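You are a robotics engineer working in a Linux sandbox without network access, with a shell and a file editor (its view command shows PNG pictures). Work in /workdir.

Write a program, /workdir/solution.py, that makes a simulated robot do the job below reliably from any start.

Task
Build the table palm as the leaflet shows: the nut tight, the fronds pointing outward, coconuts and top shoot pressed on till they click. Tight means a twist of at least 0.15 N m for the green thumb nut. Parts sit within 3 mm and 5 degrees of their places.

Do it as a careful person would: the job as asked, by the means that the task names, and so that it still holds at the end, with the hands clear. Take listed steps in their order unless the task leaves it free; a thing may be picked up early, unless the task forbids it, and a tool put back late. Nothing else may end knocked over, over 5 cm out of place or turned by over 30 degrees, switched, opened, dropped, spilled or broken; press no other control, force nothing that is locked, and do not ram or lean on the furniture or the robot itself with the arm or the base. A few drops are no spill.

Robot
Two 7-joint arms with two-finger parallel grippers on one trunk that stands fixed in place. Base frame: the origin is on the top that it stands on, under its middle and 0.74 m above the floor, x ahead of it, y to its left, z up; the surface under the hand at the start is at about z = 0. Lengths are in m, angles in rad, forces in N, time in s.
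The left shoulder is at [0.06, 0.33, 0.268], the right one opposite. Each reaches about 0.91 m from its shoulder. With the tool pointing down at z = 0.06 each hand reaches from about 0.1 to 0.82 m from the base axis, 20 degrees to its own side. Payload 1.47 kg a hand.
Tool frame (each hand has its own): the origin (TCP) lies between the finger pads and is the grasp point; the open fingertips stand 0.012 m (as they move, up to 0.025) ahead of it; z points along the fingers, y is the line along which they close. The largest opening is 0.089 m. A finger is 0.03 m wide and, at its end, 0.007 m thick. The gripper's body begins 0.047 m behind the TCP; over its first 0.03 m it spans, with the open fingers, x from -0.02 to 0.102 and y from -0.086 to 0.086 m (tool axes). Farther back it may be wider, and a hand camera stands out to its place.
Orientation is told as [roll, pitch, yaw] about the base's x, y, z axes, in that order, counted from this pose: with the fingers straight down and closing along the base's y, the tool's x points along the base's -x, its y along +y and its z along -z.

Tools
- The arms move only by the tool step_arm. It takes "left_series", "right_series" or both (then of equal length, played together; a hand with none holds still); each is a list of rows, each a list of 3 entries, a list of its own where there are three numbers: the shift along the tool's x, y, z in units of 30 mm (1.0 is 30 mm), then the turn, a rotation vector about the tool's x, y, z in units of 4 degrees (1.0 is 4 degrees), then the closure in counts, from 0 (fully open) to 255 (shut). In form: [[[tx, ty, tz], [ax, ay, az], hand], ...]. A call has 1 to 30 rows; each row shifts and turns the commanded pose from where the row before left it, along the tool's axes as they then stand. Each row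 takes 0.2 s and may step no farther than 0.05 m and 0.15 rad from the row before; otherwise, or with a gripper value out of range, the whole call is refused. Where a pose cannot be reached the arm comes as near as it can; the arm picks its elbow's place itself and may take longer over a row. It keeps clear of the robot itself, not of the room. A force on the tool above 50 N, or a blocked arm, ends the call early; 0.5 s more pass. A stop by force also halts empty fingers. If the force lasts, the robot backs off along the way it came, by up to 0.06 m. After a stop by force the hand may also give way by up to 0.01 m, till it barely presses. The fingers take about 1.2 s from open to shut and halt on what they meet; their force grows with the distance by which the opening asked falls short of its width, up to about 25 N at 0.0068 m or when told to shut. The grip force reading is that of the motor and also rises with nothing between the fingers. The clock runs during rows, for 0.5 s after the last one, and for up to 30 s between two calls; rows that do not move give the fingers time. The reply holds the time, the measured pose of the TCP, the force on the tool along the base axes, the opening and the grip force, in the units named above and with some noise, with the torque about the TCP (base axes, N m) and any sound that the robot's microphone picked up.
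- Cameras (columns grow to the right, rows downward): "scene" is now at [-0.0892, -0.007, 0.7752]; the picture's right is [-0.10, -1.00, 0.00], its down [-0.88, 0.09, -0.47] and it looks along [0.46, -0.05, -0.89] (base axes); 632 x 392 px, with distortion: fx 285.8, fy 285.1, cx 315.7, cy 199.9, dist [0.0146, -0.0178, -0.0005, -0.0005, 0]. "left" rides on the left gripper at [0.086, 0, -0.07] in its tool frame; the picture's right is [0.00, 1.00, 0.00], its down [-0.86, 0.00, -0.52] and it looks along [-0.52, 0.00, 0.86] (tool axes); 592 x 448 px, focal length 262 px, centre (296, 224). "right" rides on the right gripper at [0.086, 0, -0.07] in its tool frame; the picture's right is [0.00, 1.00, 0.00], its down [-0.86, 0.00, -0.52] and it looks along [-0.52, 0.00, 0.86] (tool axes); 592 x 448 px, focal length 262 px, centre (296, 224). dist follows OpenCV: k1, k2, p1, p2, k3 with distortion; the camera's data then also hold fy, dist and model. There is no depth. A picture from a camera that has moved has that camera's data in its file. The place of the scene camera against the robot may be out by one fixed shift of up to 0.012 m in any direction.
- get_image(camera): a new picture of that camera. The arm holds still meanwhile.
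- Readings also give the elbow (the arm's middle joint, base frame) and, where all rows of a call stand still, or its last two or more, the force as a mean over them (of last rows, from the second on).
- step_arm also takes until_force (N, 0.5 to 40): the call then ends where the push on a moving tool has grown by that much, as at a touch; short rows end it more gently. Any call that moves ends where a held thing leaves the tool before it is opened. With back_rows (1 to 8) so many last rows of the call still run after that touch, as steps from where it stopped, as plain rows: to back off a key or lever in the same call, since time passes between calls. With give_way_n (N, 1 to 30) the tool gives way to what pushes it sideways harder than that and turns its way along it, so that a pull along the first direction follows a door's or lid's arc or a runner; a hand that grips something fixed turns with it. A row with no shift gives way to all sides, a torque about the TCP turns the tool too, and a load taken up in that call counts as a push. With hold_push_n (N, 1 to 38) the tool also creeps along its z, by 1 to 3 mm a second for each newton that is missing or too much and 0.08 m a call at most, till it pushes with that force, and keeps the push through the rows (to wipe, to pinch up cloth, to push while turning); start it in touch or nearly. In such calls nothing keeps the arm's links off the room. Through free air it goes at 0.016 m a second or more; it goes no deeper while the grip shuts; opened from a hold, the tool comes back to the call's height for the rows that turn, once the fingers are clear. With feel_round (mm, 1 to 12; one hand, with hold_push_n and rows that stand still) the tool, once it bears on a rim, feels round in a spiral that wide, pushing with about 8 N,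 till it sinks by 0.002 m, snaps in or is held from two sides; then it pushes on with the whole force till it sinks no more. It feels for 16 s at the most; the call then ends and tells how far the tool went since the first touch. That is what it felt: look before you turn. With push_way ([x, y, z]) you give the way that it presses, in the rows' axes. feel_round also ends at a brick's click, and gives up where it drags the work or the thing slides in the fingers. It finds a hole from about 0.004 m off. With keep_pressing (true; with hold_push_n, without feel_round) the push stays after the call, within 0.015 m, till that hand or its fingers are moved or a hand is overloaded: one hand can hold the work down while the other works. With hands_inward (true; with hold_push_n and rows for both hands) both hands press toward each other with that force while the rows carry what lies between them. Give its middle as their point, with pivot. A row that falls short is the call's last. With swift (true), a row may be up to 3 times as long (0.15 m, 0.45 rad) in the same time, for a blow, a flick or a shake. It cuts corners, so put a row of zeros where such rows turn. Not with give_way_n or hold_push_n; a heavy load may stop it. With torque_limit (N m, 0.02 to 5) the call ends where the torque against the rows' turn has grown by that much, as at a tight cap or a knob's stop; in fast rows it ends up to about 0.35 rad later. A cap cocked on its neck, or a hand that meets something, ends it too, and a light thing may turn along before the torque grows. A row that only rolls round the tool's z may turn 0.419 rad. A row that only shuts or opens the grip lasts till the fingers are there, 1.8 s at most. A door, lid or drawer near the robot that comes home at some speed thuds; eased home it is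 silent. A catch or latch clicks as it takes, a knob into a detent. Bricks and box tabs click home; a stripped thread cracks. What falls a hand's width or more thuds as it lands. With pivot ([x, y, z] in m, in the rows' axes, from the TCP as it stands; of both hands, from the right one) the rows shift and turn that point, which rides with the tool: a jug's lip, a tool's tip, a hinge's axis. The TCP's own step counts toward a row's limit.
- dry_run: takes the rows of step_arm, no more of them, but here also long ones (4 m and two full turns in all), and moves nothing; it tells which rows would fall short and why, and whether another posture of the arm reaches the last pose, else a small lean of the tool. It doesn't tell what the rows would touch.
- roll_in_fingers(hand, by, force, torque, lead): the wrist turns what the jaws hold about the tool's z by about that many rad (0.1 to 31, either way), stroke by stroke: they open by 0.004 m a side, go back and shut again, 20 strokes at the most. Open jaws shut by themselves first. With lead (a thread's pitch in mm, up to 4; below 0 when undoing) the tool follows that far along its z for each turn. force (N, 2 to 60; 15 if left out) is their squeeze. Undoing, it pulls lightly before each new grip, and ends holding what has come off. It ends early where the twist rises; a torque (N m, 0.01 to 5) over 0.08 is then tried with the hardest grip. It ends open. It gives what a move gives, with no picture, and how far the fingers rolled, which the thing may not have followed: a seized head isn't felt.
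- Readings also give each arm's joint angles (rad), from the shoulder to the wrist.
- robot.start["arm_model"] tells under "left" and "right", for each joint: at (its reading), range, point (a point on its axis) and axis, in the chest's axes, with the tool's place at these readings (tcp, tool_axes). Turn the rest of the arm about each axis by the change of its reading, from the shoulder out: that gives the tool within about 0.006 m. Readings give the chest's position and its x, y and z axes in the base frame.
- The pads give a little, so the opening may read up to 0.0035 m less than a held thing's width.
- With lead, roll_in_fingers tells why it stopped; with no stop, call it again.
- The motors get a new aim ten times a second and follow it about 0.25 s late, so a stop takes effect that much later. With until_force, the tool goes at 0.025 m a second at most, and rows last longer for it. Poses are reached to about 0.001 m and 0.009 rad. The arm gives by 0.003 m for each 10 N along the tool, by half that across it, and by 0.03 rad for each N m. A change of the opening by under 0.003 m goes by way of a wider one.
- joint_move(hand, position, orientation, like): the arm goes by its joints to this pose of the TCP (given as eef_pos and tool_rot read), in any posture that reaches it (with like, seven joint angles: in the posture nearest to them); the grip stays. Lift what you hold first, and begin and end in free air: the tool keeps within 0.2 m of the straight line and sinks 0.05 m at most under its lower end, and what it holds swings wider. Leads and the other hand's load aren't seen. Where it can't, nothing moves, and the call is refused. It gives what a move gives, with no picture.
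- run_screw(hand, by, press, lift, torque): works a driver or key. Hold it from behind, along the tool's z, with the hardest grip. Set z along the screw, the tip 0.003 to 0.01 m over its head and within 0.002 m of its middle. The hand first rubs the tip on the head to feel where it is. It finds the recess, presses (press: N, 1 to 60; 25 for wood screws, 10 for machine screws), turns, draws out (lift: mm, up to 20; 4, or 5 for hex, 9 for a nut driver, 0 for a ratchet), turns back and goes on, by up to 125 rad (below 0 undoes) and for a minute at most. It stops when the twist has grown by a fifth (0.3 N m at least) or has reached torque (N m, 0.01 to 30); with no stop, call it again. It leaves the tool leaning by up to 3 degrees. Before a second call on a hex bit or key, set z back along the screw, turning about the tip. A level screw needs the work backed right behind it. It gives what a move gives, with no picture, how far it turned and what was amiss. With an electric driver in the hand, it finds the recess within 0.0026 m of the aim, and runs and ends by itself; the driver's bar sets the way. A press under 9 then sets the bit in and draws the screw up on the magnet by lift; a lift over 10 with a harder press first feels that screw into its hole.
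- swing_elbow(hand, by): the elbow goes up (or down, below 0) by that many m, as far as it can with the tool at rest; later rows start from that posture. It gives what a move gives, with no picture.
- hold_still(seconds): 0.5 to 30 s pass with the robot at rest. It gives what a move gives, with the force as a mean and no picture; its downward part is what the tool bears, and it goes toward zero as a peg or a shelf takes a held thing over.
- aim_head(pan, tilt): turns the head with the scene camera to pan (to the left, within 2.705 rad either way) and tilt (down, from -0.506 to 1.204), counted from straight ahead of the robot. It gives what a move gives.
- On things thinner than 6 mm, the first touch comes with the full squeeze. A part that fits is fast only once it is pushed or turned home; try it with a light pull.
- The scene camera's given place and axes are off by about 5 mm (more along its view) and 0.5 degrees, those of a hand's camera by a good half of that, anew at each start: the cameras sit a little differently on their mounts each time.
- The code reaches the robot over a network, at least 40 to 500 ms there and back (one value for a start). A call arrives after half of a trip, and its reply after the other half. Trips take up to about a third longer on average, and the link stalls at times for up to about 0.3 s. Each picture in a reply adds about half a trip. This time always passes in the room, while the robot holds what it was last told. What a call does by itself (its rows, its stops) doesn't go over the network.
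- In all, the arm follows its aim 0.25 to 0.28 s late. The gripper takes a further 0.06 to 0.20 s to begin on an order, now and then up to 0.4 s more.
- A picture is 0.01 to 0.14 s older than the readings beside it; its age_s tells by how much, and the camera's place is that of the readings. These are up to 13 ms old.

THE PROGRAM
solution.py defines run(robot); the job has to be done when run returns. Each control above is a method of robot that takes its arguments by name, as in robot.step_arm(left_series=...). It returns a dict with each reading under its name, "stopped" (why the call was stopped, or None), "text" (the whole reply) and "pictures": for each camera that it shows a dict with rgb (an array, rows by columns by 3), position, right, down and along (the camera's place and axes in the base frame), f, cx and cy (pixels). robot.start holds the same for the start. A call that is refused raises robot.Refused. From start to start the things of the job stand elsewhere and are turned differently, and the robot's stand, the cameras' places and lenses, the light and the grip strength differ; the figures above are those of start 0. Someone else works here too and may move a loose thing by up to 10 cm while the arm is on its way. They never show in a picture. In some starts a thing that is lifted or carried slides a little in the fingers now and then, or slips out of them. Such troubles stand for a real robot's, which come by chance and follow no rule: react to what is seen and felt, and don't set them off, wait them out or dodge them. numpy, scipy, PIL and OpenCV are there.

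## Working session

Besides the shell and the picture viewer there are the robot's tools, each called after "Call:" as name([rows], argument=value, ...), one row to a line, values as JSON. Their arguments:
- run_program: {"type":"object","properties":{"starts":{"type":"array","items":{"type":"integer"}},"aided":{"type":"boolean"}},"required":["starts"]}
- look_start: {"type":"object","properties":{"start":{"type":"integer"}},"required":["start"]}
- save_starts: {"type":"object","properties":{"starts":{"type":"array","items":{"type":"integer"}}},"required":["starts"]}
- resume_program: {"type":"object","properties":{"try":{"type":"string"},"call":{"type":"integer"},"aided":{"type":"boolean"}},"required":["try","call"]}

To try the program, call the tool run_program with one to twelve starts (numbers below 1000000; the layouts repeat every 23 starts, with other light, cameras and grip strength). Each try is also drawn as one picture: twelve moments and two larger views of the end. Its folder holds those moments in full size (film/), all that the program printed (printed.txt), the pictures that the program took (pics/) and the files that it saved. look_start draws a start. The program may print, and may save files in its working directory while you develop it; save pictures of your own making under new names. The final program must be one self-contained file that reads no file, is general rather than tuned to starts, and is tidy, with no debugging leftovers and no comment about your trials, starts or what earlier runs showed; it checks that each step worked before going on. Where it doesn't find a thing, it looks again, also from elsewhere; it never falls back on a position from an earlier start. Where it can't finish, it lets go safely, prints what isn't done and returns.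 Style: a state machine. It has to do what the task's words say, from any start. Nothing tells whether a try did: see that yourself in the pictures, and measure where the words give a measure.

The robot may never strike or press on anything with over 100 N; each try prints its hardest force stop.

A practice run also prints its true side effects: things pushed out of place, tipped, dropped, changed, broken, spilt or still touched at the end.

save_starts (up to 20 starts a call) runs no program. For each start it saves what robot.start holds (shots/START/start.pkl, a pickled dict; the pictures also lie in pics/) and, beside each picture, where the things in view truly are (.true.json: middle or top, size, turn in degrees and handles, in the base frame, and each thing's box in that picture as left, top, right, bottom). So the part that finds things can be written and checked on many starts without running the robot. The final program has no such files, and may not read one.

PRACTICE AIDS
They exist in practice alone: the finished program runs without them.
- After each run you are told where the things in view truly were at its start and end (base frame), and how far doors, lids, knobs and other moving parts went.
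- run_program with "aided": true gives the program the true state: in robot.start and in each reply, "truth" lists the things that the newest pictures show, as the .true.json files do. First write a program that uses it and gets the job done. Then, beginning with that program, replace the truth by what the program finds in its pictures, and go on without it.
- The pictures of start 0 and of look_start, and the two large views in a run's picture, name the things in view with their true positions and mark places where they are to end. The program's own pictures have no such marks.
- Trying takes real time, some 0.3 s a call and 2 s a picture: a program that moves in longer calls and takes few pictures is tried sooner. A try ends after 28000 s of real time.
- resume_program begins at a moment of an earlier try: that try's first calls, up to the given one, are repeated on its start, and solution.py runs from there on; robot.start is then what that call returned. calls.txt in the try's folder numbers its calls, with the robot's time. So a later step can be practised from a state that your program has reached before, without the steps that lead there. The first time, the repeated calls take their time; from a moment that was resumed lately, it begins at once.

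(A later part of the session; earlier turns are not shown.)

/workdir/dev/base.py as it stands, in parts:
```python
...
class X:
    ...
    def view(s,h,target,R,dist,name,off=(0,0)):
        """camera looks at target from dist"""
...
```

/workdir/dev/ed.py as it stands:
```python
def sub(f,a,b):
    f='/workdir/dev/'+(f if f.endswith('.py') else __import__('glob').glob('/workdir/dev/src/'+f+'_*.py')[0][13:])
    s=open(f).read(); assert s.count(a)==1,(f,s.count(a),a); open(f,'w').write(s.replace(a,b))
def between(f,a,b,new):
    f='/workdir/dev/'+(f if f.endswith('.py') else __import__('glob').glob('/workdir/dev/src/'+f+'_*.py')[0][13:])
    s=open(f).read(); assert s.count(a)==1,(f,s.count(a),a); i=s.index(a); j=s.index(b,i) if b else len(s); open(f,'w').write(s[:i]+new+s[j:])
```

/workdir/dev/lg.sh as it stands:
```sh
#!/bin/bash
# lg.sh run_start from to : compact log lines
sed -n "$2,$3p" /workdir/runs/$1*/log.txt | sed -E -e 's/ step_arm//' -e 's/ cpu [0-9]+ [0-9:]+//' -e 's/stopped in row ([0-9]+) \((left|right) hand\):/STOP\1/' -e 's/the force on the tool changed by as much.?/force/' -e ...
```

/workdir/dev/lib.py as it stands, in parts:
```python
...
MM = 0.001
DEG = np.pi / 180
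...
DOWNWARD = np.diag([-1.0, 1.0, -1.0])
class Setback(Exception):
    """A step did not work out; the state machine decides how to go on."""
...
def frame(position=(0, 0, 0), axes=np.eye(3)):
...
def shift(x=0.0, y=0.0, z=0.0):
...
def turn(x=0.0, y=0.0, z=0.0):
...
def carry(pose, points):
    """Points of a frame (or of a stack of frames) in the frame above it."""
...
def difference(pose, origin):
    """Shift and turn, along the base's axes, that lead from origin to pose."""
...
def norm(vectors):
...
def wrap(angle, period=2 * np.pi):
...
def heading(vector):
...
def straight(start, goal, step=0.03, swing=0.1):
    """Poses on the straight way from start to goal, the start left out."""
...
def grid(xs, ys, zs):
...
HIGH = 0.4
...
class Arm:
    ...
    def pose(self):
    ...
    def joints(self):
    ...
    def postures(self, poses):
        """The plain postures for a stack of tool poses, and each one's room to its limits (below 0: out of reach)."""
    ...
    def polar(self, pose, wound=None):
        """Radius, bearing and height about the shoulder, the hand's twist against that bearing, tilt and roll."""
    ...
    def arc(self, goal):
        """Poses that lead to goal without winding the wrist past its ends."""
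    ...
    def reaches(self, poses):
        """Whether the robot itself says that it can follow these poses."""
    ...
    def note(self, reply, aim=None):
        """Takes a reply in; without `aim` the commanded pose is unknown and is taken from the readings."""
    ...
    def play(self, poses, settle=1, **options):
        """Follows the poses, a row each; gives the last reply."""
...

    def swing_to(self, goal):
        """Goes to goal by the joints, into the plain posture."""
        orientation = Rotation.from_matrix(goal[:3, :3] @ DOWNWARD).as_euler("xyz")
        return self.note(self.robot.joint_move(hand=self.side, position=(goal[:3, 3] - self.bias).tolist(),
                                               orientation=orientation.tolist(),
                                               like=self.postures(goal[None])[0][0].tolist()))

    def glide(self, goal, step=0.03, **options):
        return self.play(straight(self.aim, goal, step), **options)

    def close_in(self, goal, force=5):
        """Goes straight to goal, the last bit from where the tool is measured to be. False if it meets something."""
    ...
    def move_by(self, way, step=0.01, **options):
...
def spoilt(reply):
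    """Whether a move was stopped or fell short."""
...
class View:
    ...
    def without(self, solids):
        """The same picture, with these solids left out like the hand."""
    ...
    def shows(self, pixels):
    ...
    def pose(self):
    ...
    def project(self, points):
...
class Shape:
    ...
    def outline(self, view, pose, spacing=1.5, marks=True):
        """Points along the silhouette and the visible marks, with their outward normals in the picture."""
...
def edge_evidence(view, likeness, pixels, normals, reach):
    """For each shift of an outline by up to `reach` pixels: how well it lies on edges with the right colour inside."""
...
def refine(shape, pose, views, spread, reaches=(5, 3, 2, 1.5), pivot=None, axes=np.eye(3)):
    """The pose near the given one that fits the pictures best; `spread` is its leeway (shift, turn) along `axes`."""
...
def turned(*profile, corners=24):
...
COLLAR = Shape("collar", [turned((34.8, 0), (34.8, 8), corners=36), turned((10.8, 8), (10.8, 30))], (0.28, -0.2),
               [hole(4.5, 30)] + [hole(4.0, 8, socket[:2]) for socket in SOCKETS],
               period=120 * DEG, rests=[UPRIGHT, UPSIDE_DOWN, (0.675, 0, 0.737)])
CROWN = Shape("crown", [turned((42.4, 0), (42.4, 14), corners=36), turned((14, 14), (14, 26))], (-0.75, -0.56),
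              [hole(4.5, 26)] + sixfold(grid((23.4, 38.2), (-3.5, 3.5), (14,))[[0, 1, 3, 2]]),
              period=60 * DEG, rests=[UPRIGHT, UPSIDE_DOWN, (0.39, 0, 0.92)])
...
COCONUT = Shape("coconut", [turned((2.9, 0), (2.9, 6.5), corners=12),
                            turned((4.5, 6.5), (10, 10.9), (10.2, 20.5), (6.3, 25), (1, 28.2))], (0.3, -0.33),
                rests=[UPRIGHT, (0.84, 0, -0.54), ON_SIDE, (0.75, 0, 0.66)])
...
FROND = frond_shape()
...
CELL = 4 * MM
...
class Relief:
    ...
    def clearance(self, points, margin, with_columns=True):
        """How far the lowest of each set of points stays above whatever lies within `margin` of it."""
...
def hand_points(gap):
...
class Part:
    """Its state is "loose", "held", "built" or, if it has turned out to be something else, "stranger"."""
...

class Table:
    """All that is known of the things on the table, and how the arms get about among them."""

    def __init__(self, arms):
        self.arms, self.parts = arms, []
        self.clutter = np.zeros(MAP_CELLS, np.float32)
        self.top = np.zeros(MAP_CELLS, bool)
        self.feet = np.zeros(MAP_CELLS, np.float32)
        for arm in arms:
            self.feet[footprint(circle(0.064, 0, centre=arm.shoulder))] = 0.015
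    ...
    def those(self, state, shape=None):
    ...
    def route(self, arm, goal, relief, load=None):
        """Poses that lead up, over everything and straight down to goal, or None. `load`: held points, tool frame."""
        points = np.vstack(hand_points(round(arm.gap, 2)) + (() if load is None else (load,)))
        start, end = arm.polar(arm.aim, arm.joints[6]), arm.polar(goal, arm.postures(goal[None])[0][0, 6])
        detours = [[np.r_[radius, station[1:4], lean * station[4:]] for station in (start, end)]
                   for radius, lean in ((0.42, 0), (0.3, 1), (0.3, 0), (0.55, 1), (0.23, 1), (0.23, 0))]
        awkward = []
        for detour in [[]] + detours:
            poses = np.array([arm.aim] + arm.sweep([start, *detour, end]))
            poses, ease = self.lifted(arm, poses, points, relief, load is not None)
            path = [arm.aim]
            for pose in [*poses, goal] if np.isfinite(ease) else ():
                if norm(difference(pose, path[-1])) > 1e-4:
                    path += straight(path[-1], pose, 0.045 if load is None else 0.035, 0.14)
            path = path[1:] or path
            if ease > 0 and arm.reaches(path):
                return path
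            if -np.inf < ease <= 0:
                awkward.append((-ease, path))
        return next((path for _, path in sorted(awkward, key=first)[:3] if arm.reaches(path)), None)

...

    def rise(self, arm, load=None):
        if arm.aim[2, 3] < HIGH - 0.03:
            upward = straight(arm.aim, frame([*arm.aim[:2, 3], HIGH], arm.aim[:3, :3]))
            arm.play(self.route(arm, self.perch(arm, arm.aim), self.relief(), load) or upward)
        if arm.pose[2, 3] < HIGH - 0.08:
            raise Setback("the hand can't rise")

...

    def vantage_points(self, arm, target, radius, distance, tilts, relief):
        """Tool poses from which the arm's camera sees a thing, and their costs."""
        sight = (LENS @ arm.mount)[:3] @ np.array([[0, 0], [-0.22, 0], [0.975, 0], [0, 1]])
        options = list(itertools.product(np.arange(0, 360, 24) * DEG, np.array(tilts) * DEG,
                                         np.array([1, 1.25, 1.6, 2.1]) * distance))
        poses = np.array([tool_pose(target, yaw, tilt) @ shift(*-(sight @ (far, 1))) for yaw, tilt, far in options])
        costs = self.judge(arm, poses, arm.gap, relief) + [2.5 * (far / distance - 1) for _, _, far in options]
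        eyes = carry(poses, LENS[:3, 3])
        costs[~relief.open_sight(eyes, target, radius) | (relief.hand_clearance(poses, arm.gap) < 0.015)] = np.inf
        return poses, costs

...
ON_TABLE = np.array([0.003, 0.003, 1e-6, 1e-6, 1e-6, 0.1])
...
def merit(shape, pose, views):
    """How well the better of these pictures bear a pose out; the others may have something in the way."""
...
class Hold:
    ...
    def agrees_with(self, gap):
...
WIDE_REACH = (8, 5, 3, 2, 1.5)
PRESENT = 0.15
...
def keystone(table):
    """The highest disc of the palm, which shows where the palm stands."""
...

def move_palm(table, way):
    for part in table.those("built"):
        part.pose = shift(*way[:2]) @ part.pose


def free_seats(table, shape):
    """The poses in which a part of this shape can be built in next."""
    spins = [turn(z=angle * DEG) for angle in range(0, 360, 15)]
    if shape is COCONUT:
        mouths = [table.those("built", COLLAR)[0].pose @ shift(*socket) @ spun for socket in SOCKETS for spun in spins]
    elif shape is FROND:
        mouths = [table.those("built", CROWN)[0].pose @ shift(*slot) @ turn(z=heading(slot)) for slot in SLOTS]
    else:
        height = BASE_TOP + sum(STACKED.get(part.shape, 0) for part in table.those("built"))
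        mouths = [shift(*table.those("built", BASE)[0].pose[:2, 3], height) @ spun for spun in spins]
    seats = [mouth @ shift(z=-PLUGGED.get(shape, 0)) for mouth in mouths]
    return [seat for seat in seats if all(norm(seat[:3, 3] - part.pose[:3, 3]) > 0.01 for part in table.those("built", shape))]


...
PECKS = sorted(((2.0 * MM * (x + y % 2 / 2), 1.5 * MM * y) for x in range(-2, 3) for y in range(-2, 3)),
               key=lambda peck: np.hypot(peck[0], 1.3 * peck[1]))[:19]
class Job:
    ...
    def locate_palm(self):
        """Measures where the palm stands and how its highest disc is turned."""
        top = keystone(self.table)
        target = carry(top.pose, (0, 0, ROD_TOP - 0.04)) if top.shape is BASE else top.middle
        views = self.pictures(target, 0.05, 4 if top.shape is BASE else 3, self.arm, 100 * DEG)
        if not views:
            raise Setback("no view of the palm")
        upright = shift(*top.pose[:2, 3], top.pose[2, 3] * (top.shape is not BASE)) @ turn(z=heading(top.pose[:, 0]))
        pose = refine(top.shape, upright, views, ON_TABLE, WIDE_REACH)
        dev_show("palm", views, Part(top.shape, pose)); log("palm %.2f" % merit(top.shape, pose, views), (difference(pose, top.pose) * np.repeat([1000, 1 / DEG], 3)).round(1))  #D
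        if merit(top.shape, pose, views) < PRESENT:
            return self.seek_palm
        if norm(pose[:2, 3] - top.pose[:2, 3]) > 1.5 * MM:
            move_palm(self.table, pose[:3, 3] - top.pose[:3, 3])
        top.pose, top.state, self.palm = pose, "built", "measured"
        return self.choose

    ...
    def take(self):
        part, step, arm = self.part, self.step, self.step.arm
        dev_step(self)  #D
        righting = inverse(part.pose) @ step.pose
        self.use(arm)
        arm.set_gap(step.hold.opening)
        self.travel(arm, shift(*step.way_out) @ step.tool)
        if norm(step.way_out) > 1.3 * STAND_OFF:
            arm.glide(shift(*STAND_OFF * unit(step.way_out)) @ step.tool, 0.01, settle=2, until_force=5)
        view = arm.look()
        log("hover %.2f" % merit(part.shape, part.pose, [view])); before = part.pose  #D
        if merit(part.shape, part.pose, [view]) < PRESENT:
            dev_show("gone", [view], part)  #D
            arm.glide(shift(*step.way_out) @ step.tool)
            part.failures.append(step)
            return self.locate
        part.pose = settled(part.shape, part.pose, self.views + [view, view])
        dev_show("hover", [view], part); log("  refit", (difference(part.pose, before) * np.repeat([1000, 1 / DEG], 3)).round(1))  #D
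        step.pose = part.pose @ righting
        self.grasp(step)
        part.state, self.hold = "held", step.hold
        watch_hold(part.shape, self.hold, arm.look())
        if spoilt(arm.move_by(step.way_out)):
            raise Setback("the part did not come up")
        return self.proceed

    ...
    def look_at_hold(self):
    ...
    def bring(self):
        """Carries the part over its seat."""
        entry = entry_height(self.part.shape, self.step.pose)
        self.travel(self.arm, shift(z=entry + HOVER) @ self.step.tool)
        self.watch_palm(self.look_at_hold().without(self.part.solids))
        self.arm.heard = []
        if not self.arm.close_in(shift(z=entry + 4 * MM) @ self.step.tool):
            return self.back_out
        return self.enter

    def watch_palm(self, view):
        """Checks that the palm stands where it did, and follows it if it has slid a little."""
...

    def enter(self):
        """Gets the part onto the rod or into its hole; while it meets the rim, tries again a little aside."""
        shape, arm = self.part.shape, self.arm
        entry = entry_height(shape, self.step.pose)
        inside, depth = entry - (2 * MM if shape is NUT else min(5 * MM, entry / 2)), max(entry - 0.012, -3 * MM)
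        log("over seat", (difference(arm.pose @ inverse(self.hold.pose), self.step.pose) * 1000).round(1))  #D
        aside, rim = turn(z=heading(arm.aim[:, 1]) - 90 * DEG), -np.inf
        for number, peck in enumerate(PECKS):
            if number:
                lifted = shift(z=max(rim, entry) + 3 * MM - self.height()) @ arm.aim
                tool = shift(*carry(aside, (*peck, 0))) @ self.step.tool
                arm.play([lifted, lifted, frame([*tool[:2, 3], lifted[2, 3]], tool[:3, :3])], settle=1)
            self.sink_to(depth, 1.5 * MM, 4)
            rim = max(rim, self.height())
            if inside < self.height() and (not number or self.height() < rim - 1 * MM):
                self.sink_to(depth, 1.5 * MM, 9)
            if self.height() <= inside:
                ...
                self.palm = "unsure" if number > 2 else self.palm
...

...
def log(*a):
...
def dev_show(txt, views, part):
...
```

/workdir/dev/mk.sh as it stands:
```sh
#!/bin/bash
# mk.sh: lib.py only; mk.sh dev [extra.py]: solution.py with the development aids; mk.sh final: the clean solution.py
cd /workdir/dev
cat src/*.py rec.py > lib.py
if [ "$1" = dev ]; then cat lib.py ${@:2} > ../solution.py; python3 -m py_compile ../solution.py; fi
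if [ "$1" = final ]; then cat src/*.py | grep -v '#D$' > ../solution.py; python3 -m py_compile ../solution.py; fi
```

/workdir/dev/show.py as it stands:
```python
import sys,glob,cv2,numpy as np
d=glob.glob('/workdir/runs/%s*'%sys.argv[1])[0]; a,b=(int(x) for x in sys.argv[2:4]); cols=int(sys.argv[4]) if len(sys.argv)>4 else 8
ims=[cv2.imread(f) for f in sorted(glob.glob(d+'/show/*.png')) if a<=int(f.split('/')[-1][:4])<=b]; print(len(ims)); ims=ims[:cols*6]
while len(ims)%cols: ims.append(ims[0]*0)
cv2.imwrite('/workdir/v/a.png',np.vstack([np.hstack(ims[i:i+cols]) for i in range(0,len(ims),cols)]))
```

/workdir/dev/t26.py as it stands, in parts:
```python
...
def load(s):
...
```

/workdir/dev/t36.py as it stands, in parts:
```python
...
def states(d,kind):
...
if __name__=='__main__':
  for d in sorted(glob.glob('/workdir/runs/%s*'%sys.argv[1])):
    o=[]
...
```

```bash
cd /workdir/dev; cat > /tmp/e1.py <<'EOF'
from ed import *
between('h','''    def rise(self, arm, load=None):''','''    def vantage_points(''','''    def edge_toward(self, arm, goal, relief, load):
        """A straight way that touches nothing and brings the hand nearer to goal, or None."""
        points, gain = bulk(arm, load), goal[2, 3] - arm.aim[2, 3]
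        ways = grid((-0.07, 0, 0.07), (-0.07, 0, 0.07), (0, gain / 3, gain))
        for way in sorted(ways[norm(ways) > 0.02], key=lambda way: norm(arm.aim[:3, 3] + way - goal[:3, 3])):
            passed = np.array(straight(arm.aim, shift(*way) @ arm.aim, 0.01))
            path = straight(arm.aim, passed[-1])
            if (not way[:2].any() or relief.clearance(carry(passed, points), CELL).min() > 0) and arm.reaches(path):
                return path
        return None

    def rise(self, arm, load=None):
        """Brings the hand up to its perch, or near it."""
        for _ in range(6):
            perch, relief = self.perch(arm, arm.aim), self.relief()
            if arm.aim[2, 3] > HIGH - 0.03 and norm(arm.aim[:3, 3] - perch[:3, 3]) < 0.2:
                return
            path = self.route(arm, perch, relief, load) or self.edge_toward(arm, perch, relief, load)
            if path is None:
                break
            arm.play(path)
        raise Setback("the hand can't rise")

    def park(self, arm):
        if not arm.parked:
            self.rise(arm)
            arm.swing_to(arm.parking)

    def way_to(self, arm, goal, relief, load=None, bearable_drift=-1):
        """A route to goal, for which an arm that is parked, has wandered far or finds none first swings round."""
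        path = None if arm.parked or arm.drift > 1.0 else self.route(arm, goal, relief, load)
        if path is None and (arm.parked or arm.drift > bearable_drift):
            self.rise(arm, load)
            arm.swing_to(self.perch(arm, goal))
            path = self.route(arm, goal, relief, load)
        return path

''')
sub('h','''        points = np.vstack(hand_points(round(arm.gap, 2)) + (() if load is None else (load,)))
        start, end = arm.polar(arm.aim, arm.joints[6]), arm.polar(goal, arm.postures(goal[None])[0][0, 6])
''','''        points = bulk(arm, load)
        start, end = arm.polar(arm.aim, arm.joints[6]), arm.polar(goal, arm.postures(goal[None])[0][0, 6])
''')
sub('h','''class Table:
''','''def bulk(arm, load):
    """Points all over the hand and what it holds, in the tool's frame."""
    return np.vstack(hand_points(round(arm.gap, 2)) + (() if load is None else (load,)))


class Table:
''')
sub('h','''or None. `load`: held points, tool frame."""''','''or None."""''')
between('b','''    def swing_to(self, goal):''','''    def glide(''','''    def swing_to(self, goal):
        """Goes to goal by the joints, into the plain posture; where the robot finds no such way, round the shoulder."""
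        orientation = Rotation.from_matrix(goal[:3, :3] @ DOWNWARD).as_euler("xyz")
        try:
            return self.note(self.robot.joint_move(hand=self.side, position=(goal[:3, 3] - self.bias).tolist(),
                                                   orientation=orientation.tolist(),
                                                   like=self.postures(goal[None])[0][0].tolist()))
        except self.robot.Refused:
            return self.play(self.arc(goal))

''')
sub('m','''        if spoilt(arm.move_by(step.way_out)):
''','''        if spoilt(arm.move_by(step.way_out)) or not self.hold.agrees_with(arm.gap):
''')
EOF
python3 /tmp/e1.py; grep -n "^palm\|^== \(enter\|locate_palm\|back_out\)\|TROUBLE\|^target" ../runs/022_start133/log.txt | sed -n 18,70p | cut -c1-110
```

```text
380:palm 0.63 [-0.4  0.1 -0.   0.  -0.   1.6]
408:target 0.66/0.65 [-0.1  0.1 -0. ]
411:== enter coconut  call 337 cpu 55 15:15:11
497:== back_out coconut  call 388 cpu 55 15:18:20
499:!! TROUBLE Setback('the part did not go in')
507:target 0.53/0.54 [ 1.1  1.  -0. ]
510:== enter coconut  call 395 cpu 56 15:18:33
570:== back_out coconut  call 433 cpu 56 15:20:14
572:!! TROUBLE Setback('the part did not go in')
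587:== locate_palm coconut  call 444 cpu 56 15:20:27
592:palm 0.56 [ 1.4  0.9 -0.   0.   0.  -2.1]
617:target 0.53/0.53 [-0.5 -0.7 -0. ]
620:== enter coconut  call 475 cpu 59 15:21:04
694:== back_out coconut  call 520 cpu 59 15:23:30
696:!! TROUBLE Setback('the part did not go in')
704:target 0.53/0.53 [-0.3 -0.5 -0. ]
707:== enter coconut  call 527 cpu 59 15:23:42
771:== back_out coconut  call 567 cpu 59 15:25:28
773:!! TROUBLE Setback('the part did not go in')
788:== locate_palm coconut  call 578 cpu 59 15:25:40
790:!! TROUBLE Setback("the hand can't rise")
793:== locate_palm coconut  call 585 cpu 59 15:25:43
795:!! TROUBLE Setback("the hand can't rise")
798:== locate_palm coconut  call 592 cpu 59 15:25:45
800:!! TROUBLE Setback("the hand can't rise")
803:== locate_palm coconut  call 599 cpu 60 15:25:47
805:!! TROUBLE Setback("the hand can't rise")
808:== locate_palm coconut  call 606 cpu 60 15:25:49
810:!! TROUBLE Setback("the hand can't rise")
813:== locate_palm coconut  call 613 cpu 60 15:25:51
815:!! TROUBLE Setback("the hand can't rise")
818:== locate_palm coconut  call 620 cpu 60 15:25:53
820:!! TROUBLE Setback("the hand can't rise")
823:== locate_palm coconut  call 627 cpu 60 15:25:55
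825:!! TROUBLE Setback("the hand can't rise")
828:== locate_palm coconut  call 634 cpu 60 15:25:56
830:!! TROUBLE Setback("the hand can't rise")
835:!! TROUBLE Setback("the hand can't rise")
840:!! TROUBLE Setback("the hand can't rise")
845:!! TROUBLE Setback("the hand can't rise")Traceback (most recent call last):
  File "/tmp/e1.py", line 1, in <module>
    from ed import *
ModuleNotFoundError: No module named 'ed'
```

```bash
cd /workdir/dev; PYTHONPATH=. python3 /tmp/e1.py; ./mk.sh; ./lg.sh 022_start133 772 795 250; cat > u10.py <<'EOF'
from t36 import *
d='/workdir/runs/'+sys.argv[1]; kind=sys.argv[2]
def marks(shape,pose,view):
    p,n,o=shape.outline(view,pose,2.0); px=view.project(carry(pose,p)); k=~o&view.shows(px)&(norm(p[:,:2])>.015)
    return edge_evidence(view,None,px[k],n[k],1).max() if k.sum()>5 else 0
for n,J,v in states(d,'enter'):
    if J.part.shape not in (COCONUT,FROND): continue
    top=keystone(J.table); w=v.without(J.part.solids); pose=refine(top.shape,top.pose,[w],ON_TABLE)
    yaws=np.arange(-.5,.5,3*DEG/top.shape.period)*top.shape.period
    s=np.array([marks(top.shape,pose@turn(z=y),w) for y in yaws])
    o=np.argsort(-s); far=s[np.abs(wrap(yaws-yaws[o[0]],top.shape.period))>12*DEG].max()
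    print(n,top.shape.name,len(J.table.those('built',J.part.shape)),'best %.0f %.2f  at0 %.2f  far %.2f'%(yaws[o[0]]/DEG,s.max(),s[len(s)//2],far))
EOF
export OMP_NUM_THREADS=1 OPENBLAS_NUM_THREADS=1; for r in 022_start133 022_start116 022_start123 022_start137; do timeout 200 python3 u10.py $r enter; done
```

```text
 #568 907.1 l n8 [0.295 -0.0178 0.1907] F[0.2 -0.6 -0.2] M[0.01 0.0 -0.01] g0.0204/27 
!! TROUBLE Setback('the part did not go in')
== recover coconut call 568
 #569 908.1 l n2 [0.295 -0.0178 0.1905] F[0.1 -0.3 -0.6] M[-0.02 -0.02 0.0] g0.0204/27 
== proceed coconut call 569
step put down:l 3.6 a0/0 open 34 at [ 222. -248. 0.] tool [-70. 0. 0.] out None
== put_down coconut call 569
 #571 912.2 l n17 [0.2221 -0.2475 0.0557] F[0.3 -0.3 0.0] M[0.02 -0.02 -0.05] g0.0204/27 
in hand 0.56/0.58/0.46 [-0. -0.1 -0.1 -0. -0.7 0.1]
 #573 914.3 {uf: 3} l n6 [0.2225 -0.2481 0.04] F[-0.1 0.5 0.4] M[0.02 0.01 0.03] g0.0204/27 
 #574 915.5 {uf: 3} l n3 [0.2215 -0.2484 0.0365] F[0.1 -0.2 -0.3] M[-0.01 -0.02 -0.04] g0.0204/27 
 #575 916.9 {uf: 2} l n6 [0.2211 -0.2487 0.0345] F[0.2 -0.6 0.4] M[0.0 0.03 -0.02] g0.0204/27 STOP4 force
 #576 918.4 l n1 [0.2211 -0.2487 0.0345] F[0.7 -0.1 -0.9] M[-0.02 -0.02 -0.02] g0.0273/0 
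 #577 919.6 l n3 [0.2209 -0.2489 0.0465] F[0.9 0.1 -0.7] M[-0.06 0.01 -0.01] g0.0273/0 
 #578 920.6 l n5 [0.221 -0.2481 0.0604] F[0.2 0.7 -0.2] M[0.01 0.04 -0.03] g0.0273/0 ['left hand out of reach approached as far as the arm can: row 2 (row 2: the arm would meet the other arm; short by 0.005 m and 0.0 rad)']
== choose coconut call 578
== locate_palm coconut call 578
 #585 922.0 l n13 [0.2211 -0.2481 0.0601] F[-1.0 1.2 -0.5] M[0.01 0.01 -0.01] g0.0273/0 ['left hand out of reach approached as far as the arm can: row 1 (row 1: the arm would meet the other arm; short by 0.027 m and 0.0 rad)']
!! TROUBLE Setback("the hand can't rise")
== recover coconut call 585
== choose coconut call 585
== locate_palm coconut call 585
 #592 923.4 l n13 [0.2211 -0.2481 0.0601] F[0.3 -0.1 -0.2] M[-0.04 -0.04 -0.01] g0.0273/0 ['left hand out of reach approached as far as the arm can: row 1 (row 1: the arm would meet the other arm; short by 0.029 m and 0.0 rad)']
!! TROUBLE Setback("the hand can't rise")
337 collar 0 best 0 0.70  at0 0.70  far 0.16
395 collar 0 best -30 0.69  at0 0.09  far 0.23
475 collar 0 best -27 0.69  at0 0.05  far 0.22
527 collar 0 best -60 0.75  at0 0.08  far 0.15
326 collar 0 best 0 0.71  at0 0.71  far 0.17
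352 collar 1 best 0 0.45  at0 0.45  far 0.18
382 collar 2 best -3 0.17  at0 0.13  far 0.16
528 crown 0 best -0 0.82  at0 0.82  far 0.13
560 crown 1 best -0 0.66  at0 0.66  far 0.15
587 crown 2 best -15 0.40  at0 0.00  far 0.12
619 crown 3 best -0 0.49  at0 0.49  far 0.17
651 crown 4 best -0 0.46  at0 0.46  far 0.16
683 crown 5 best -0 0.32  at0 0.32  far 0.25
355 collar 0 best 0 0.60  at0 0.60  far 0.16
385 collar 1 best 0 0.37  at0 0.37  far 0.18
415 collar 2 best 0 0.68  at0 0.68  far 0.12
575 crown 0 best -3 0.66  at0 0.28  far 0.13
645 crown 1 best -0 0.68  at0 0.68  far 0.13
676 crown 2 best -0 0.54  at0 0.54  far 0.13
776 crown 3 best -0 0.58  at0 0.58  far 0.20
808 crown 4 best -0 0.51  at0 0.51  far 0.17
883 crown 5 best -3 0.29  at0 0.24  far 0.12
337 collar 0 best 0 0.74  at0 0.74  far 0.12
365 collar 1 best -3 0.42  at0 0.41  far 0.23
391 collar 2 best 6 0.18  at0 0.12  far 0.15
546 crown 0 best -0 0.64  at0 0.64  far 0.11
605 crown 1 best -0 0.60  at0 0.60  far 0.11
664 crown 2 best -0 0.47  at0 0.47  far 0.20
709 crown 3 best -30 0.00  at0 0.00  far 0.00
737 crown 4 best -0 0.37  at0 0.37  far 0.16
```

```bash
cd /workdir/dev; export PYTHONPATH=/workdir/dev; cat > /tmp/e2.py <<'EOF'
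from ed import *
between('l','''def move_palm(table, way):''','''def free_seats(''','''def hole_evidence(shape, pose, views):
    """How well the pictures bear out the holes round a disc's hub."""
    total, count = 0.0, 10
    for view in views:
        points, normals, outer = shape.outline(view, pose, 2.0)
        pixels = view.project(carry(pose, points))
        rims = ~outer & view.shows(pixels) & (norm(points[:, :2]) > 0.015)
        total += rims.sum() * edge_evidence(view, None, pixels[rims], normals[rims], 1).max()
        count += rims.sum()
    return total / count


def disc_sighting(shape, pose, views):
    """The pose in which the pictures show a disc of the palm. It may have turned on the rod by any angle."""
    pose = refine(shape, pose, views, ON_TABLE, WIDE_REACH)
    if shape in (COLLAR, CROWN):
        turns = [pose @ turn(z=angle) for angle in np.arange(-shape.period / 2, shape.period / 2, 3 * DEG)]
        score, best = max(((hole_evidence(shape, other, views), other) for other in turns), key=first)
        if score > max(hole_evidence(shape, pose, views) + 0.12, 0.3):
            pose = refine(shape, best, views, ON_TABLE, (3, 2, 1.5))
    return pose


def move_palm(table, pose, play=0.0):
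    """Moves the palm so that its highest disc has this pose; a shift within `play` is that disc's alone."""
    top = keystone(table)
    way, spun = (pose - top.pose)[:2, 3], heading(pose[:, 0]) - heading(top.pose[:, 0])
    motion = shift(*top.pose[:2, 3] + way * (norm(way) > play)) @ turn(z=spun) @ shift(*-top.pose[:2, 3])
    for part in table.those("built"):
        part.pose = motion @ part.pose
    top.pose = pose
    return motion


''')
sub('m','''        pose = refine(top.shape, upright, views, ON_TABLE, WIDE_REACH)
''','''        pose = disc_sighting(top.shape, upright, views)
''')
sub('m','''        if norm(pose[:2, 3] - top.pose[:2, 3]) > 1.5 * MM:
            move_palm(self.table, pose[:3, 3] - top.pose[:3, 3])
        top.pose, top.state, self.palm = pose, "built", "measured"
''','''        move_palm(self.table, pose, 1.5 * MM)
        top.state, self.palm = "built", "measured"
''')
sub('m','''            move_palm(self.table, pose[:3, 3] - top.pose[:3, 3])
            top.pose = shift(*pose[:2, 3], top.pose[2, 3]) @ turn(z=heading(pose[:, 0]))
''','''            move_palm(self.table, shift(*(pose - top.pose)[:2, 3]) @ top.pose)
''')
between('m','''        self.watch_palm(self.look_at_hold().without(self.part.solids))''','''    def enter(self):''','''        if self.palm_has_moved(self.look_at_hold().without(self.part.solids)):
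            self.fruitless += 1
            return self.proceed
        self.arm.heard = []
        if not self.arm.close_in(shift(z=entry + 4 * MM) @ self.step.tool):
            return self.back_out
        return self.enter

    def palm_has_moved(self, view):
        """Checks that the palm stands as it did, and follows it if it has slid or turned."""
        top = keystone(self.table)
        pose = disc_sighting(top.shape, top.pose, [view])
        score, change = merit(top.shape, pose, [view]), difference(pose, top.pose)
        log("target %.2f/%.2f" % (score, merit(top.shape, top.pose, [view])), (change * np.repeat([1000, 1 / DEG], 3)).round(1)); dev_show("target", [view], Part(top.shape, pose))  #D
        if 0 < score < PRESENT and self.palm != "measured":
            self.palm, self.step = "lost", None
            raise Setback("the palm is not where it stood")
        slid = norm(change[:2]) > 3 * MM and score > max(merit(top.shape, top.pose, [view]) + 0.2, 0.3)
        unturned = frame(pose[:3, 3], top.pose[:3, :3])
        spun = (self.part.shape in (COCONUT, FROND) and abs(change[5]) > 2 * DEG and
                hole_evidence(top.shape, pose, [view]) > max(hole_evidence(top.shape, unturned, [view]) + 0.12, 0.3))
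        if slid or spun:
            motion = move_palm(self.table, pose if slid else frame(top.pose[:3, 3], pose[:3, :3]))
            self.seats = motion @ np.array(self.seats)
        self.palm = "seen"
        return slid or spun

''')
sub('m','''        for number, peck in enumerate(PECKS):''','''        for number, peck in enumerate(PECKS if self.part.failures else PECKS[:7]):''')
EOF
python3 /tmp/e2.py; ./mk.sh; cat > u11.py <<'EOF'
from t36 import *
for d in sys.argv[1:]:
  d='/workdir/runs/'+d; o=[]
  for n,J,v in states(d,'enter'):
    if J.part.shape not in (COCONUT,FROND): continue
    top=keystone(J.table); w=v.without(J.part.solids); p0=top.pose.copy(); pose=disc_sighting(top.shape,top.pose,[w])
    c=difference(pose,p0); m=J.palm_has_moved(w)
    o.append('%d %s %.1f° %.1fmm %.2f%s'%(n,top.shape.name[:2],c[5]/DEG,norm(c[:2])*1000,hole_evidence(top.shape,pose,[w]),' MOVED'*int(m)))
  print(d[-3:],' | '.join(o))
EOF
export OMP_NUM_THREADS=1 OPENBLAS_NUM_THREADS=1; timeout 500 python3 u11.py 022_start133 022_start116 022_start123 022_start137 022_start134 020_start46 020_start50 020_start60 020_start78
```

```text
Traceback (most recent call last):
  File "/workdir/dev/u11.py", line 1, in <module>
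    from t36 import *
  File "/workdir/dev/t36.py", line 1, in <module>
    from lib import *
  File "/workdir/dev/lib.py", line 8, in <module>
    import cv2
ModuleNotFoundError: No module named 'cv2'
```

```bash
cd /workdir/dev; echo $PYTHONPATH; export OMP_NUM_THREADS=1 OPENBLAS_NUM_THREADS=1; timeout 500 python3 u11.py 022_start133 022_start116 022_start123 022_start137 022_start134 020_start46 020_start50 020_start60 020_start78
```

```text
133 337 co -0.2° 0.2mm 0.49 | 395 co -29.3° 1.5mm 0.63 MOVED | 475 co -25.9° 0.8mm 0.55 MOVED | 527 co -57.2° 0.5mm 0.65 MOVED
116 326 co -0.5° 1.3mm 0.47 | 352 co 0.3° 1.4mm 0.38 | 382 co -3.5° 0.6mm 0.12 | 528 cr 0.0° 0.3mm 0.67 | 560 cr -0.3° 1.4mm 0.63 | 587 cr 0.4° 2.8mm 0.20 | 619 cr -0.7° 0.1mm 0.47 | 651 cr -0.6° 0.9mm 0.44 | 683 cr -0.4° 0.6mm 0.27
123 355 co -0.3° 0.4mm 0.51 | 385 co -0.0° 1.2mm 0.31 | 415 co -0.7° 1.0mm 0.44 | 575 cr -5.1° 1.5mm 0.70 MOVED | 645 cr -0.3° 0.4mm 0.65 | 676 cr -0.1° 1.3mm 0.53 | 776 cr -0.1° 0.6mm 0.47 | 808 cr -0.1° 1.0mm 0.49 | 883 cr 1.5° 0.9mm 0.19
137 337 co -0.6° 0.7mm 0.48 | 365 co -2.3° 0.2mm 0.35 | 391 co -2.7° 1.1mm 0.11 | 546 cr 0.3° 1.1mm 0.61 | 605 cr 0.6° 0.6mm 0.58 | 664 cr 0.4° 0.9mm 0.39 | 709 cr 0.2° 0.9mm 0.00 | 737 cr 1.3° 0.5mm 0.36
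134 324 co -0.8° 0.6mm 0.49 | 350 co -1.2° 0.1mm 0.34 | 377 co -1.4° 1.1mm 0.29
t46 317 co 0.4° 1.3mm 0.23 | 343 co -1.1° 1.3mm 0.30 | 372 co -2.6° 1.1mm 0.44 | 557 cr 0.1° 0.2mm 0.65 | 644 cr -0.0° 1.6mm 0.53 | 671 cr -0.1° 1.0mm 0.41 | 700 cr -1.0° 0.1mm 0.37 | 729 cr -0.4° 0.8mm 0.35 | 798 cr -0.7° 0.2mm 0.23
t50 305 co -0.7° 0.5mm 0.35 | 337 co -6.6° 1.2mm 0.40 MOVED | 364 co -0.7° 0.4mm 0.11 | 532 cr 0.3° 1.4mm 0.59 | 560 cr 0.6° 0.6mm 0.36 | 587 cr -0.4° 0.8mm 0.43 | 770 cr 0.0° 1.7mm 0.42 | 804 cr -0.3° 1.1mm 0.52 | 840 cr -0.3° 2.3mm 0.53 | 880 cr -0.8° 0.7mm 0.47 | 910 cr -0.6° 0.6mm 0.58 | 1007 cr -0.8° 0.9mm 0.46 | 1060 cr -1.1° 0.5mm 0.48 | 1355 cr 0.2° 1.0mm 0.20 | 1438 cr -0.2° 0.7mm 0.40 | 1466 cr -0.6° 1.2mm 0.23
t60 453 co -0.7° 0.4mm 0.60 | 483 co -2.0° 0.9mm 0.47 | 512 co -0.2° 1.2mm 0.41 | 852 cr 0.1° 0.2mm 0.70 | 892 cr -0.4° 0.2mm 0.72 | 920 cr -0.3° 0.2mm 0.73 | 1019 cr -0.1° 0.4mm 0.41 | 1054 cr 0.1° 0.6mm 0.49 | 1095 cr 1.0° 0.5mm 0.31Traceback (most recent call last):
  File "/workdir/dev/u11.py", line 7, in <module>
    c=difference(pose,p0); m=J.palm_has_moved(w)
                             ~~~~~~~~~~~~~~~~^^^
  File "/workdir/dev/lib.py", line 2384, in palm_has_moved
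    raise Setback("the palm is not where it stood")
lib.Setback: the palm is not where it stood
```

```bash
cd /workdir/dev; grep -n "^target\|TROUBLE" ../runs/020_start78/log.txt | head -20 | cut -c1-140; grep -n "^locate\|^hover\|TROUBLE\|^gap\|^step\|^  refit" ../runs/022_start137/log.txt | tail -52 | cut -c1-150; python3 - <<'EOF'
import json,glob
for s in (22,0,1,5):
    f=glob.glob('/workdir/shots/%d/**/*scene*.true.json'%s,recursive=True)
    d=json.load(open(f[0]))
    print(s, [t for t in (d if isinstance(d,list) else d.get('things',d)) if 'frond' in str(t) or 'rack' in str(t)][:3])
EOF
```

```text
78:target 0.53 [ 1.  -0.6 -0.  -0.  -0.   0.8]
120:target 0.61 [ 0.8 -0.5 -0.  -0.  -0.  -0.3]
162:target 0.52 [ 1.2 -0.6 -0.  -0.  -0.   0. ]
191:!! TROUBLE Setback('no way there')
220:target 0.61 [ 0.9 -0.4 -0.  -0.  -0.  -1.6]
261:target 0.51 [ 1.  -0.6 -0.  -0.  -0.   2.8]
289:!! TROUBLE Setback('no way there')
317:target 0.47 [ 1.2 -0.2 -0.  -0.  -0.   1.1]
358:target 0.58 [ 0.4 -1.  -0.   0.  -0.   1.1]
401:target 0.65 [ 0.7 -0.1 -0.  -0.   0.   1.5]
439:target 0.60 [-0.3  1.7 -0.  -0.   0.  -0. ]
476:target 0.52 [ 1.1 -0.6 -0.   0.   0.   5.2]
517:target 0.60 [-0.9  0.9 -0.   0.   0.   0.2]
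564:target 0.36 [ 0.1 -1.3 -0.   0.   0.  -1.3]
676:target 0.70 [ 0.   0.5  0.  -0.   0.   0.2]
719:target 0.05 [-0.3 -0.2 -0.   0.   0.   1.1]
729:!! TROUBLE Setback('the part did not go in')
738:target 0.04 [-0.3 -0.9 -0.   0.   0.   0.7]
748:!! TROUBLE Setback('the part did not go in')
786:target 0.05 [ 0.1 -0.1  0.   0.  -0.  -1.2]
508:hover 0.75
509:  refit [ 0.   0.1 -0.  -0.  -0.  -0.1]
514:gap 27.8 of 28.0 [ 0.1 -0.3 -0.2  2.   3.   0.9]
518:step mount:r 0.3 a-34/9 open 42 at [319. -30. 150.] tool [ 45. -34.  -0.] out None
544:locate 0.75 survey 0.79
547:step take:r 0.0 a0/0 > mount:r 0.0 a0/0 open 39 at [445.  88.  -0.] tool [71. -0.  0.] out [-0.    0.    0.04]
550:hover 0.74
551:  refit [-0.1  0.2 -0.   0.   0.  -1.2]
556:gap 23.4 of 25.2 [-0.5 -0.2  0.4  2.6  1.2 -4.3]
560:step mount:r 0.0 a0/0 open 39 at [319. -30. 176.] tool [45.  0.  0.] out None
658:locate 0.75 survey 0.63
661:step take:l 1.4 a-32/10 > mount:l 1.0 a-32/10 open 20 at [387. 106.   1.] tool [ 14. -20.   0.] out [-0.      0.0001  0.04  ]
664:hover 0.85
665:  refit [ 0.   0.1  0.   0.1 -0.1  0. ]
670:gap 6.0 of 5.8 [-0.5 -0.   1.   3.8 -4.7  7.7]
674:step mount:l 0.8 a-32/10 open 20 at [319.  -0. 152.] tool [-91. -32.  -0.] out None
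698:locate 0.37 survey 0.51
701:step take:r 4.2 b-10/0 > mount:r 1.0 b-10/0 open 16 at [386. 199.  -0.] tool [ 90. -10.  -1.] out [0.0004 0.     0.04  ]
707:hover 0.13
712:locate 0.38 survey 0.51
715:step take:l 4.1 b0/0 > mount:l 1.2 b0/0 open 23 at [385. 196.   1.] tool [89.  0. -1.] out [ 0.0009 -0.      0.04  ]
721:hover 0.35
722:  refit [-0.1 -0.1 -0.2  0.3 -0.1 -0.3]
726:!! TROUBLE Setback('the grip failed')
732:locate 0.56 survey 0.43
735:step take:l 1.7 a-32/10 > mount:l 1.1 a-32/10 open 20 at [241. 190.   6.] tool [-88. -30.   1.] out [0.0005 0.     0.04  ]
738:hover 0.75
739:  refit [-0.  -0.1  0.2 -0.3  0.1  0.1]
744:gap 6.1 of 5.8 [ 0.7 -0.4 -0.1  3.   5.6  1.8]
748:step mount:l 1.0 a-32/10 open 20 at [346. -16. 152.] tool [-151.  -32.    0.] out None
777:locate 0.56 survey 0.53
780:step take:l 7.1 c-180/-9 > hand over:r 4.6 a32/-10 > mount:r 1.0 a32/-10 open 13 at [420. 246.  40.] tool [ 54.   5. -22.] out [ 0.0124 -0.0086  0
786:hover 0.50
787:  refit [ 0.1 -0.3 -0.4  0.2  0.1  0.1]
792:gap 6.0 of 5.8 [-0.2 -0.2 -0.7  5.8 -2.   3. ]
796:step hand over:r 4.6 a32/-10 > mount:r 1.0 a32/-10 open 20 at [500.  10. 302.] tool [-90. -74.   0.] out [ 0.     -0.0385  0.011 ]
811:gap 6.0 of 5.8 [-0.3 -0.3 -0.5 -0.1 -1.5 -1.7]
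819:step mount:r 0.8 a32/-10 open 20 at [345. -47. 152.] tool [-31.  32.  -0.] out None
845:locate 0.28 survey 0.48
853:locate 0.51 survey 0.59
856:step take:l 6.0 b-10/0 > mount:l 2.2 b-10/0 open 23 at [ 67. 204.   2.] tool [-97. -22.  -0.] out [-0.0002  0.      0.04  ]
861:hover 0.40
862:  refit [ 0.   0.   0.  -0.  -0.  -0.1]
867:gap 10.4 of 9.2 [-0.   0.  -0.7  6.9  5.5  6.6]
871:step mount:l 2.3 b-10/0 open 23 at [292. -15. 152.] tool [149. -10.   0.] out None
897:locate 0.41 survey 0.51
900:step take:l 3.5 a-32/10 > mount:l 2.5 a-32/10 open 20 at [386. 194.   3.] tool [-91. -32.   1.] out [ 0.0008 -0.      0.04  ]
903:hover 0.42
904:  refit [-0.1  0.1 -0.   0.2 -0.3 -0.4]
909:gap 6.3 of 5.8 [ 1.   0.1  0.8  1.5 -4.9 -0.2]
913:step mount:l 2.5 a-32/10 open 20 at [318. -62. 152.] tool [ 89. -32.   0.] out None
1056:locate 0.15 survey 0.13
22 [{'name': 'palm frond', 'centre': [0.061, 0.155, 0.016], 'size': [0.11, 0.035, 0.049], 'yaw': -97.0, 'tilt': 11, 'foot_top_z': [-0.019, 0.05], 'box': [212, 288, 259, 303]}, {'name': 'palm frond', 'centre': [0.24, 0.238, 0.029], 'size': [0.11, 0.035, 0.049], 'yaw': 92.0, 'tilt': 2, 'foot_top_z': [0.003, 0.055], 'box': [174, 227, 217, 241]}, {'name': 'palm frond', 'centre': [0.29, 0.239, 0.029], 'size': [0.11, 0.035, 0.049], 'yaw': 92.0, 'tilt': 2, 'foot_top_z': [0.003, 0.055], 'box': [174, 210, 215, 224]}]
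0 [{'name': 'palm frond', 'centre': [0.112, 0.132, 0.022], 'size': [0.11, 0.035, 0.049], 'yaw': -1.0, 'tilt': 157, 'foot_top_z': [-0.011, 0.056], 'box': [252, 246, 266, 289]}, {'name': 'palm frond', 'centre': [0.213, 0.299, 0.016], 'size': [0.11, 0.035, 0.049], 'yaw': -142.0, 'tilt': 11, 'foot_top_z': [-0.019, 0.05], 'box': [186, 223, 211, 253]}, {'name': 'palm frond', 'centre': [0.136, -0.002, 0.016], 'size': [0.11, 0.035, 0.049], 'yaw': 93.0, 'tilt': 11, 'foot_top_z': [-0.019, 0.05], 'box': [289, 246, 328, 260]}]
1 [{'name': 'palm frond', 'centre': [0.362, 0.37, 0.016], 'size': [0.11, 0.035, 0.049], 'yaw': -20.0, 'tilt': 11, 'foot_top_z': [-0.019, 0.05], 'box': [162, 179, 184, 211]}, {'name': 'palm frond', 'centre': [0.134, 0.136, 0.016], 'size': [0.11, 0.035, 0.049], 'yaw': -148.0, 'tilt': 11, 'foot_top_z': [-0.019, 0.05], 'box': [243, 242, 268, 278]}, {'name': 'palm frond', 'centre': [0.181, -0.049, 0.016], 'size': [0.11, 0.035, 0.049], 'yaw': 10.0, 'tilt': 11, 'foot_top_z': [-0.019, 0.05], 'box': [317, 220, 332, 257]}]
5 [{'name': 'palm frond', 'centre': [0.126, 0.214, 0.016], 'size': [0.11, 0.035, 0.049], 'yaw': -174.0, 'tilt': 11, 'foot_top_z': [-0.019, 0.05], 'box': [241, 233, 253, 273]}, {'name': 'palm frond', 'centre': [0.42, 0.189, 0.016], 'size': [0.11, 0.035, 0.049], 'yaw': 170.0, 'tilt': 11, 'foot_top_z': [-0.019, 0.05], 'box': [266, 151, 279, 182]}, {'name': 'palm frond', 'centre': [0.31, 0.333, 0.029], 'size': [0.11, 0.035, 0.049], 'yaw': 90.0, 'tilt': 2, 'foot_top_z': [0.003, 0.055], 'box': [205, 183, 240, 194]}]
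```

```bash
cd /workdir/dev; ./lg.sh 022_start137 690 727 120 | grep -v "^ #" ; python3 show.py 022_start137 555 600 6
```

```text
== check frond call 551
sighting frond 0.47 [-0. -0.2 -0. -0.7 -0.6 -0.4]
== choose frond call 552
== locate frond call 552
locate 0.37 survey 0.51
== plan frond call 558
== take frond call 558
step take:r 4.2 b-10/0 > mount:r 1.0 b-10/0 open 16 at [386. 199. -0.] tool [ 90. -10. -1.] out [0.0004 0. 0.04 ]
hover 0.13
== locate frond call 567
locate 0.38 survey 0.51
== plan frond call 573
== take frond call 573
step take:l 4.1 b0/0 > mount:l 1.2 b0/0 open 23 at [385. 196. 1.] tool [89. 0. -1.] out [ 0.0009 -0. 0.04 ]
hover 0.35
 refit [-0.1 -0.1 -0.2 0.3 -0.1 -0.3]
!! TROUBLE Setback('the grip failed')
== recover frond call 584
10
```

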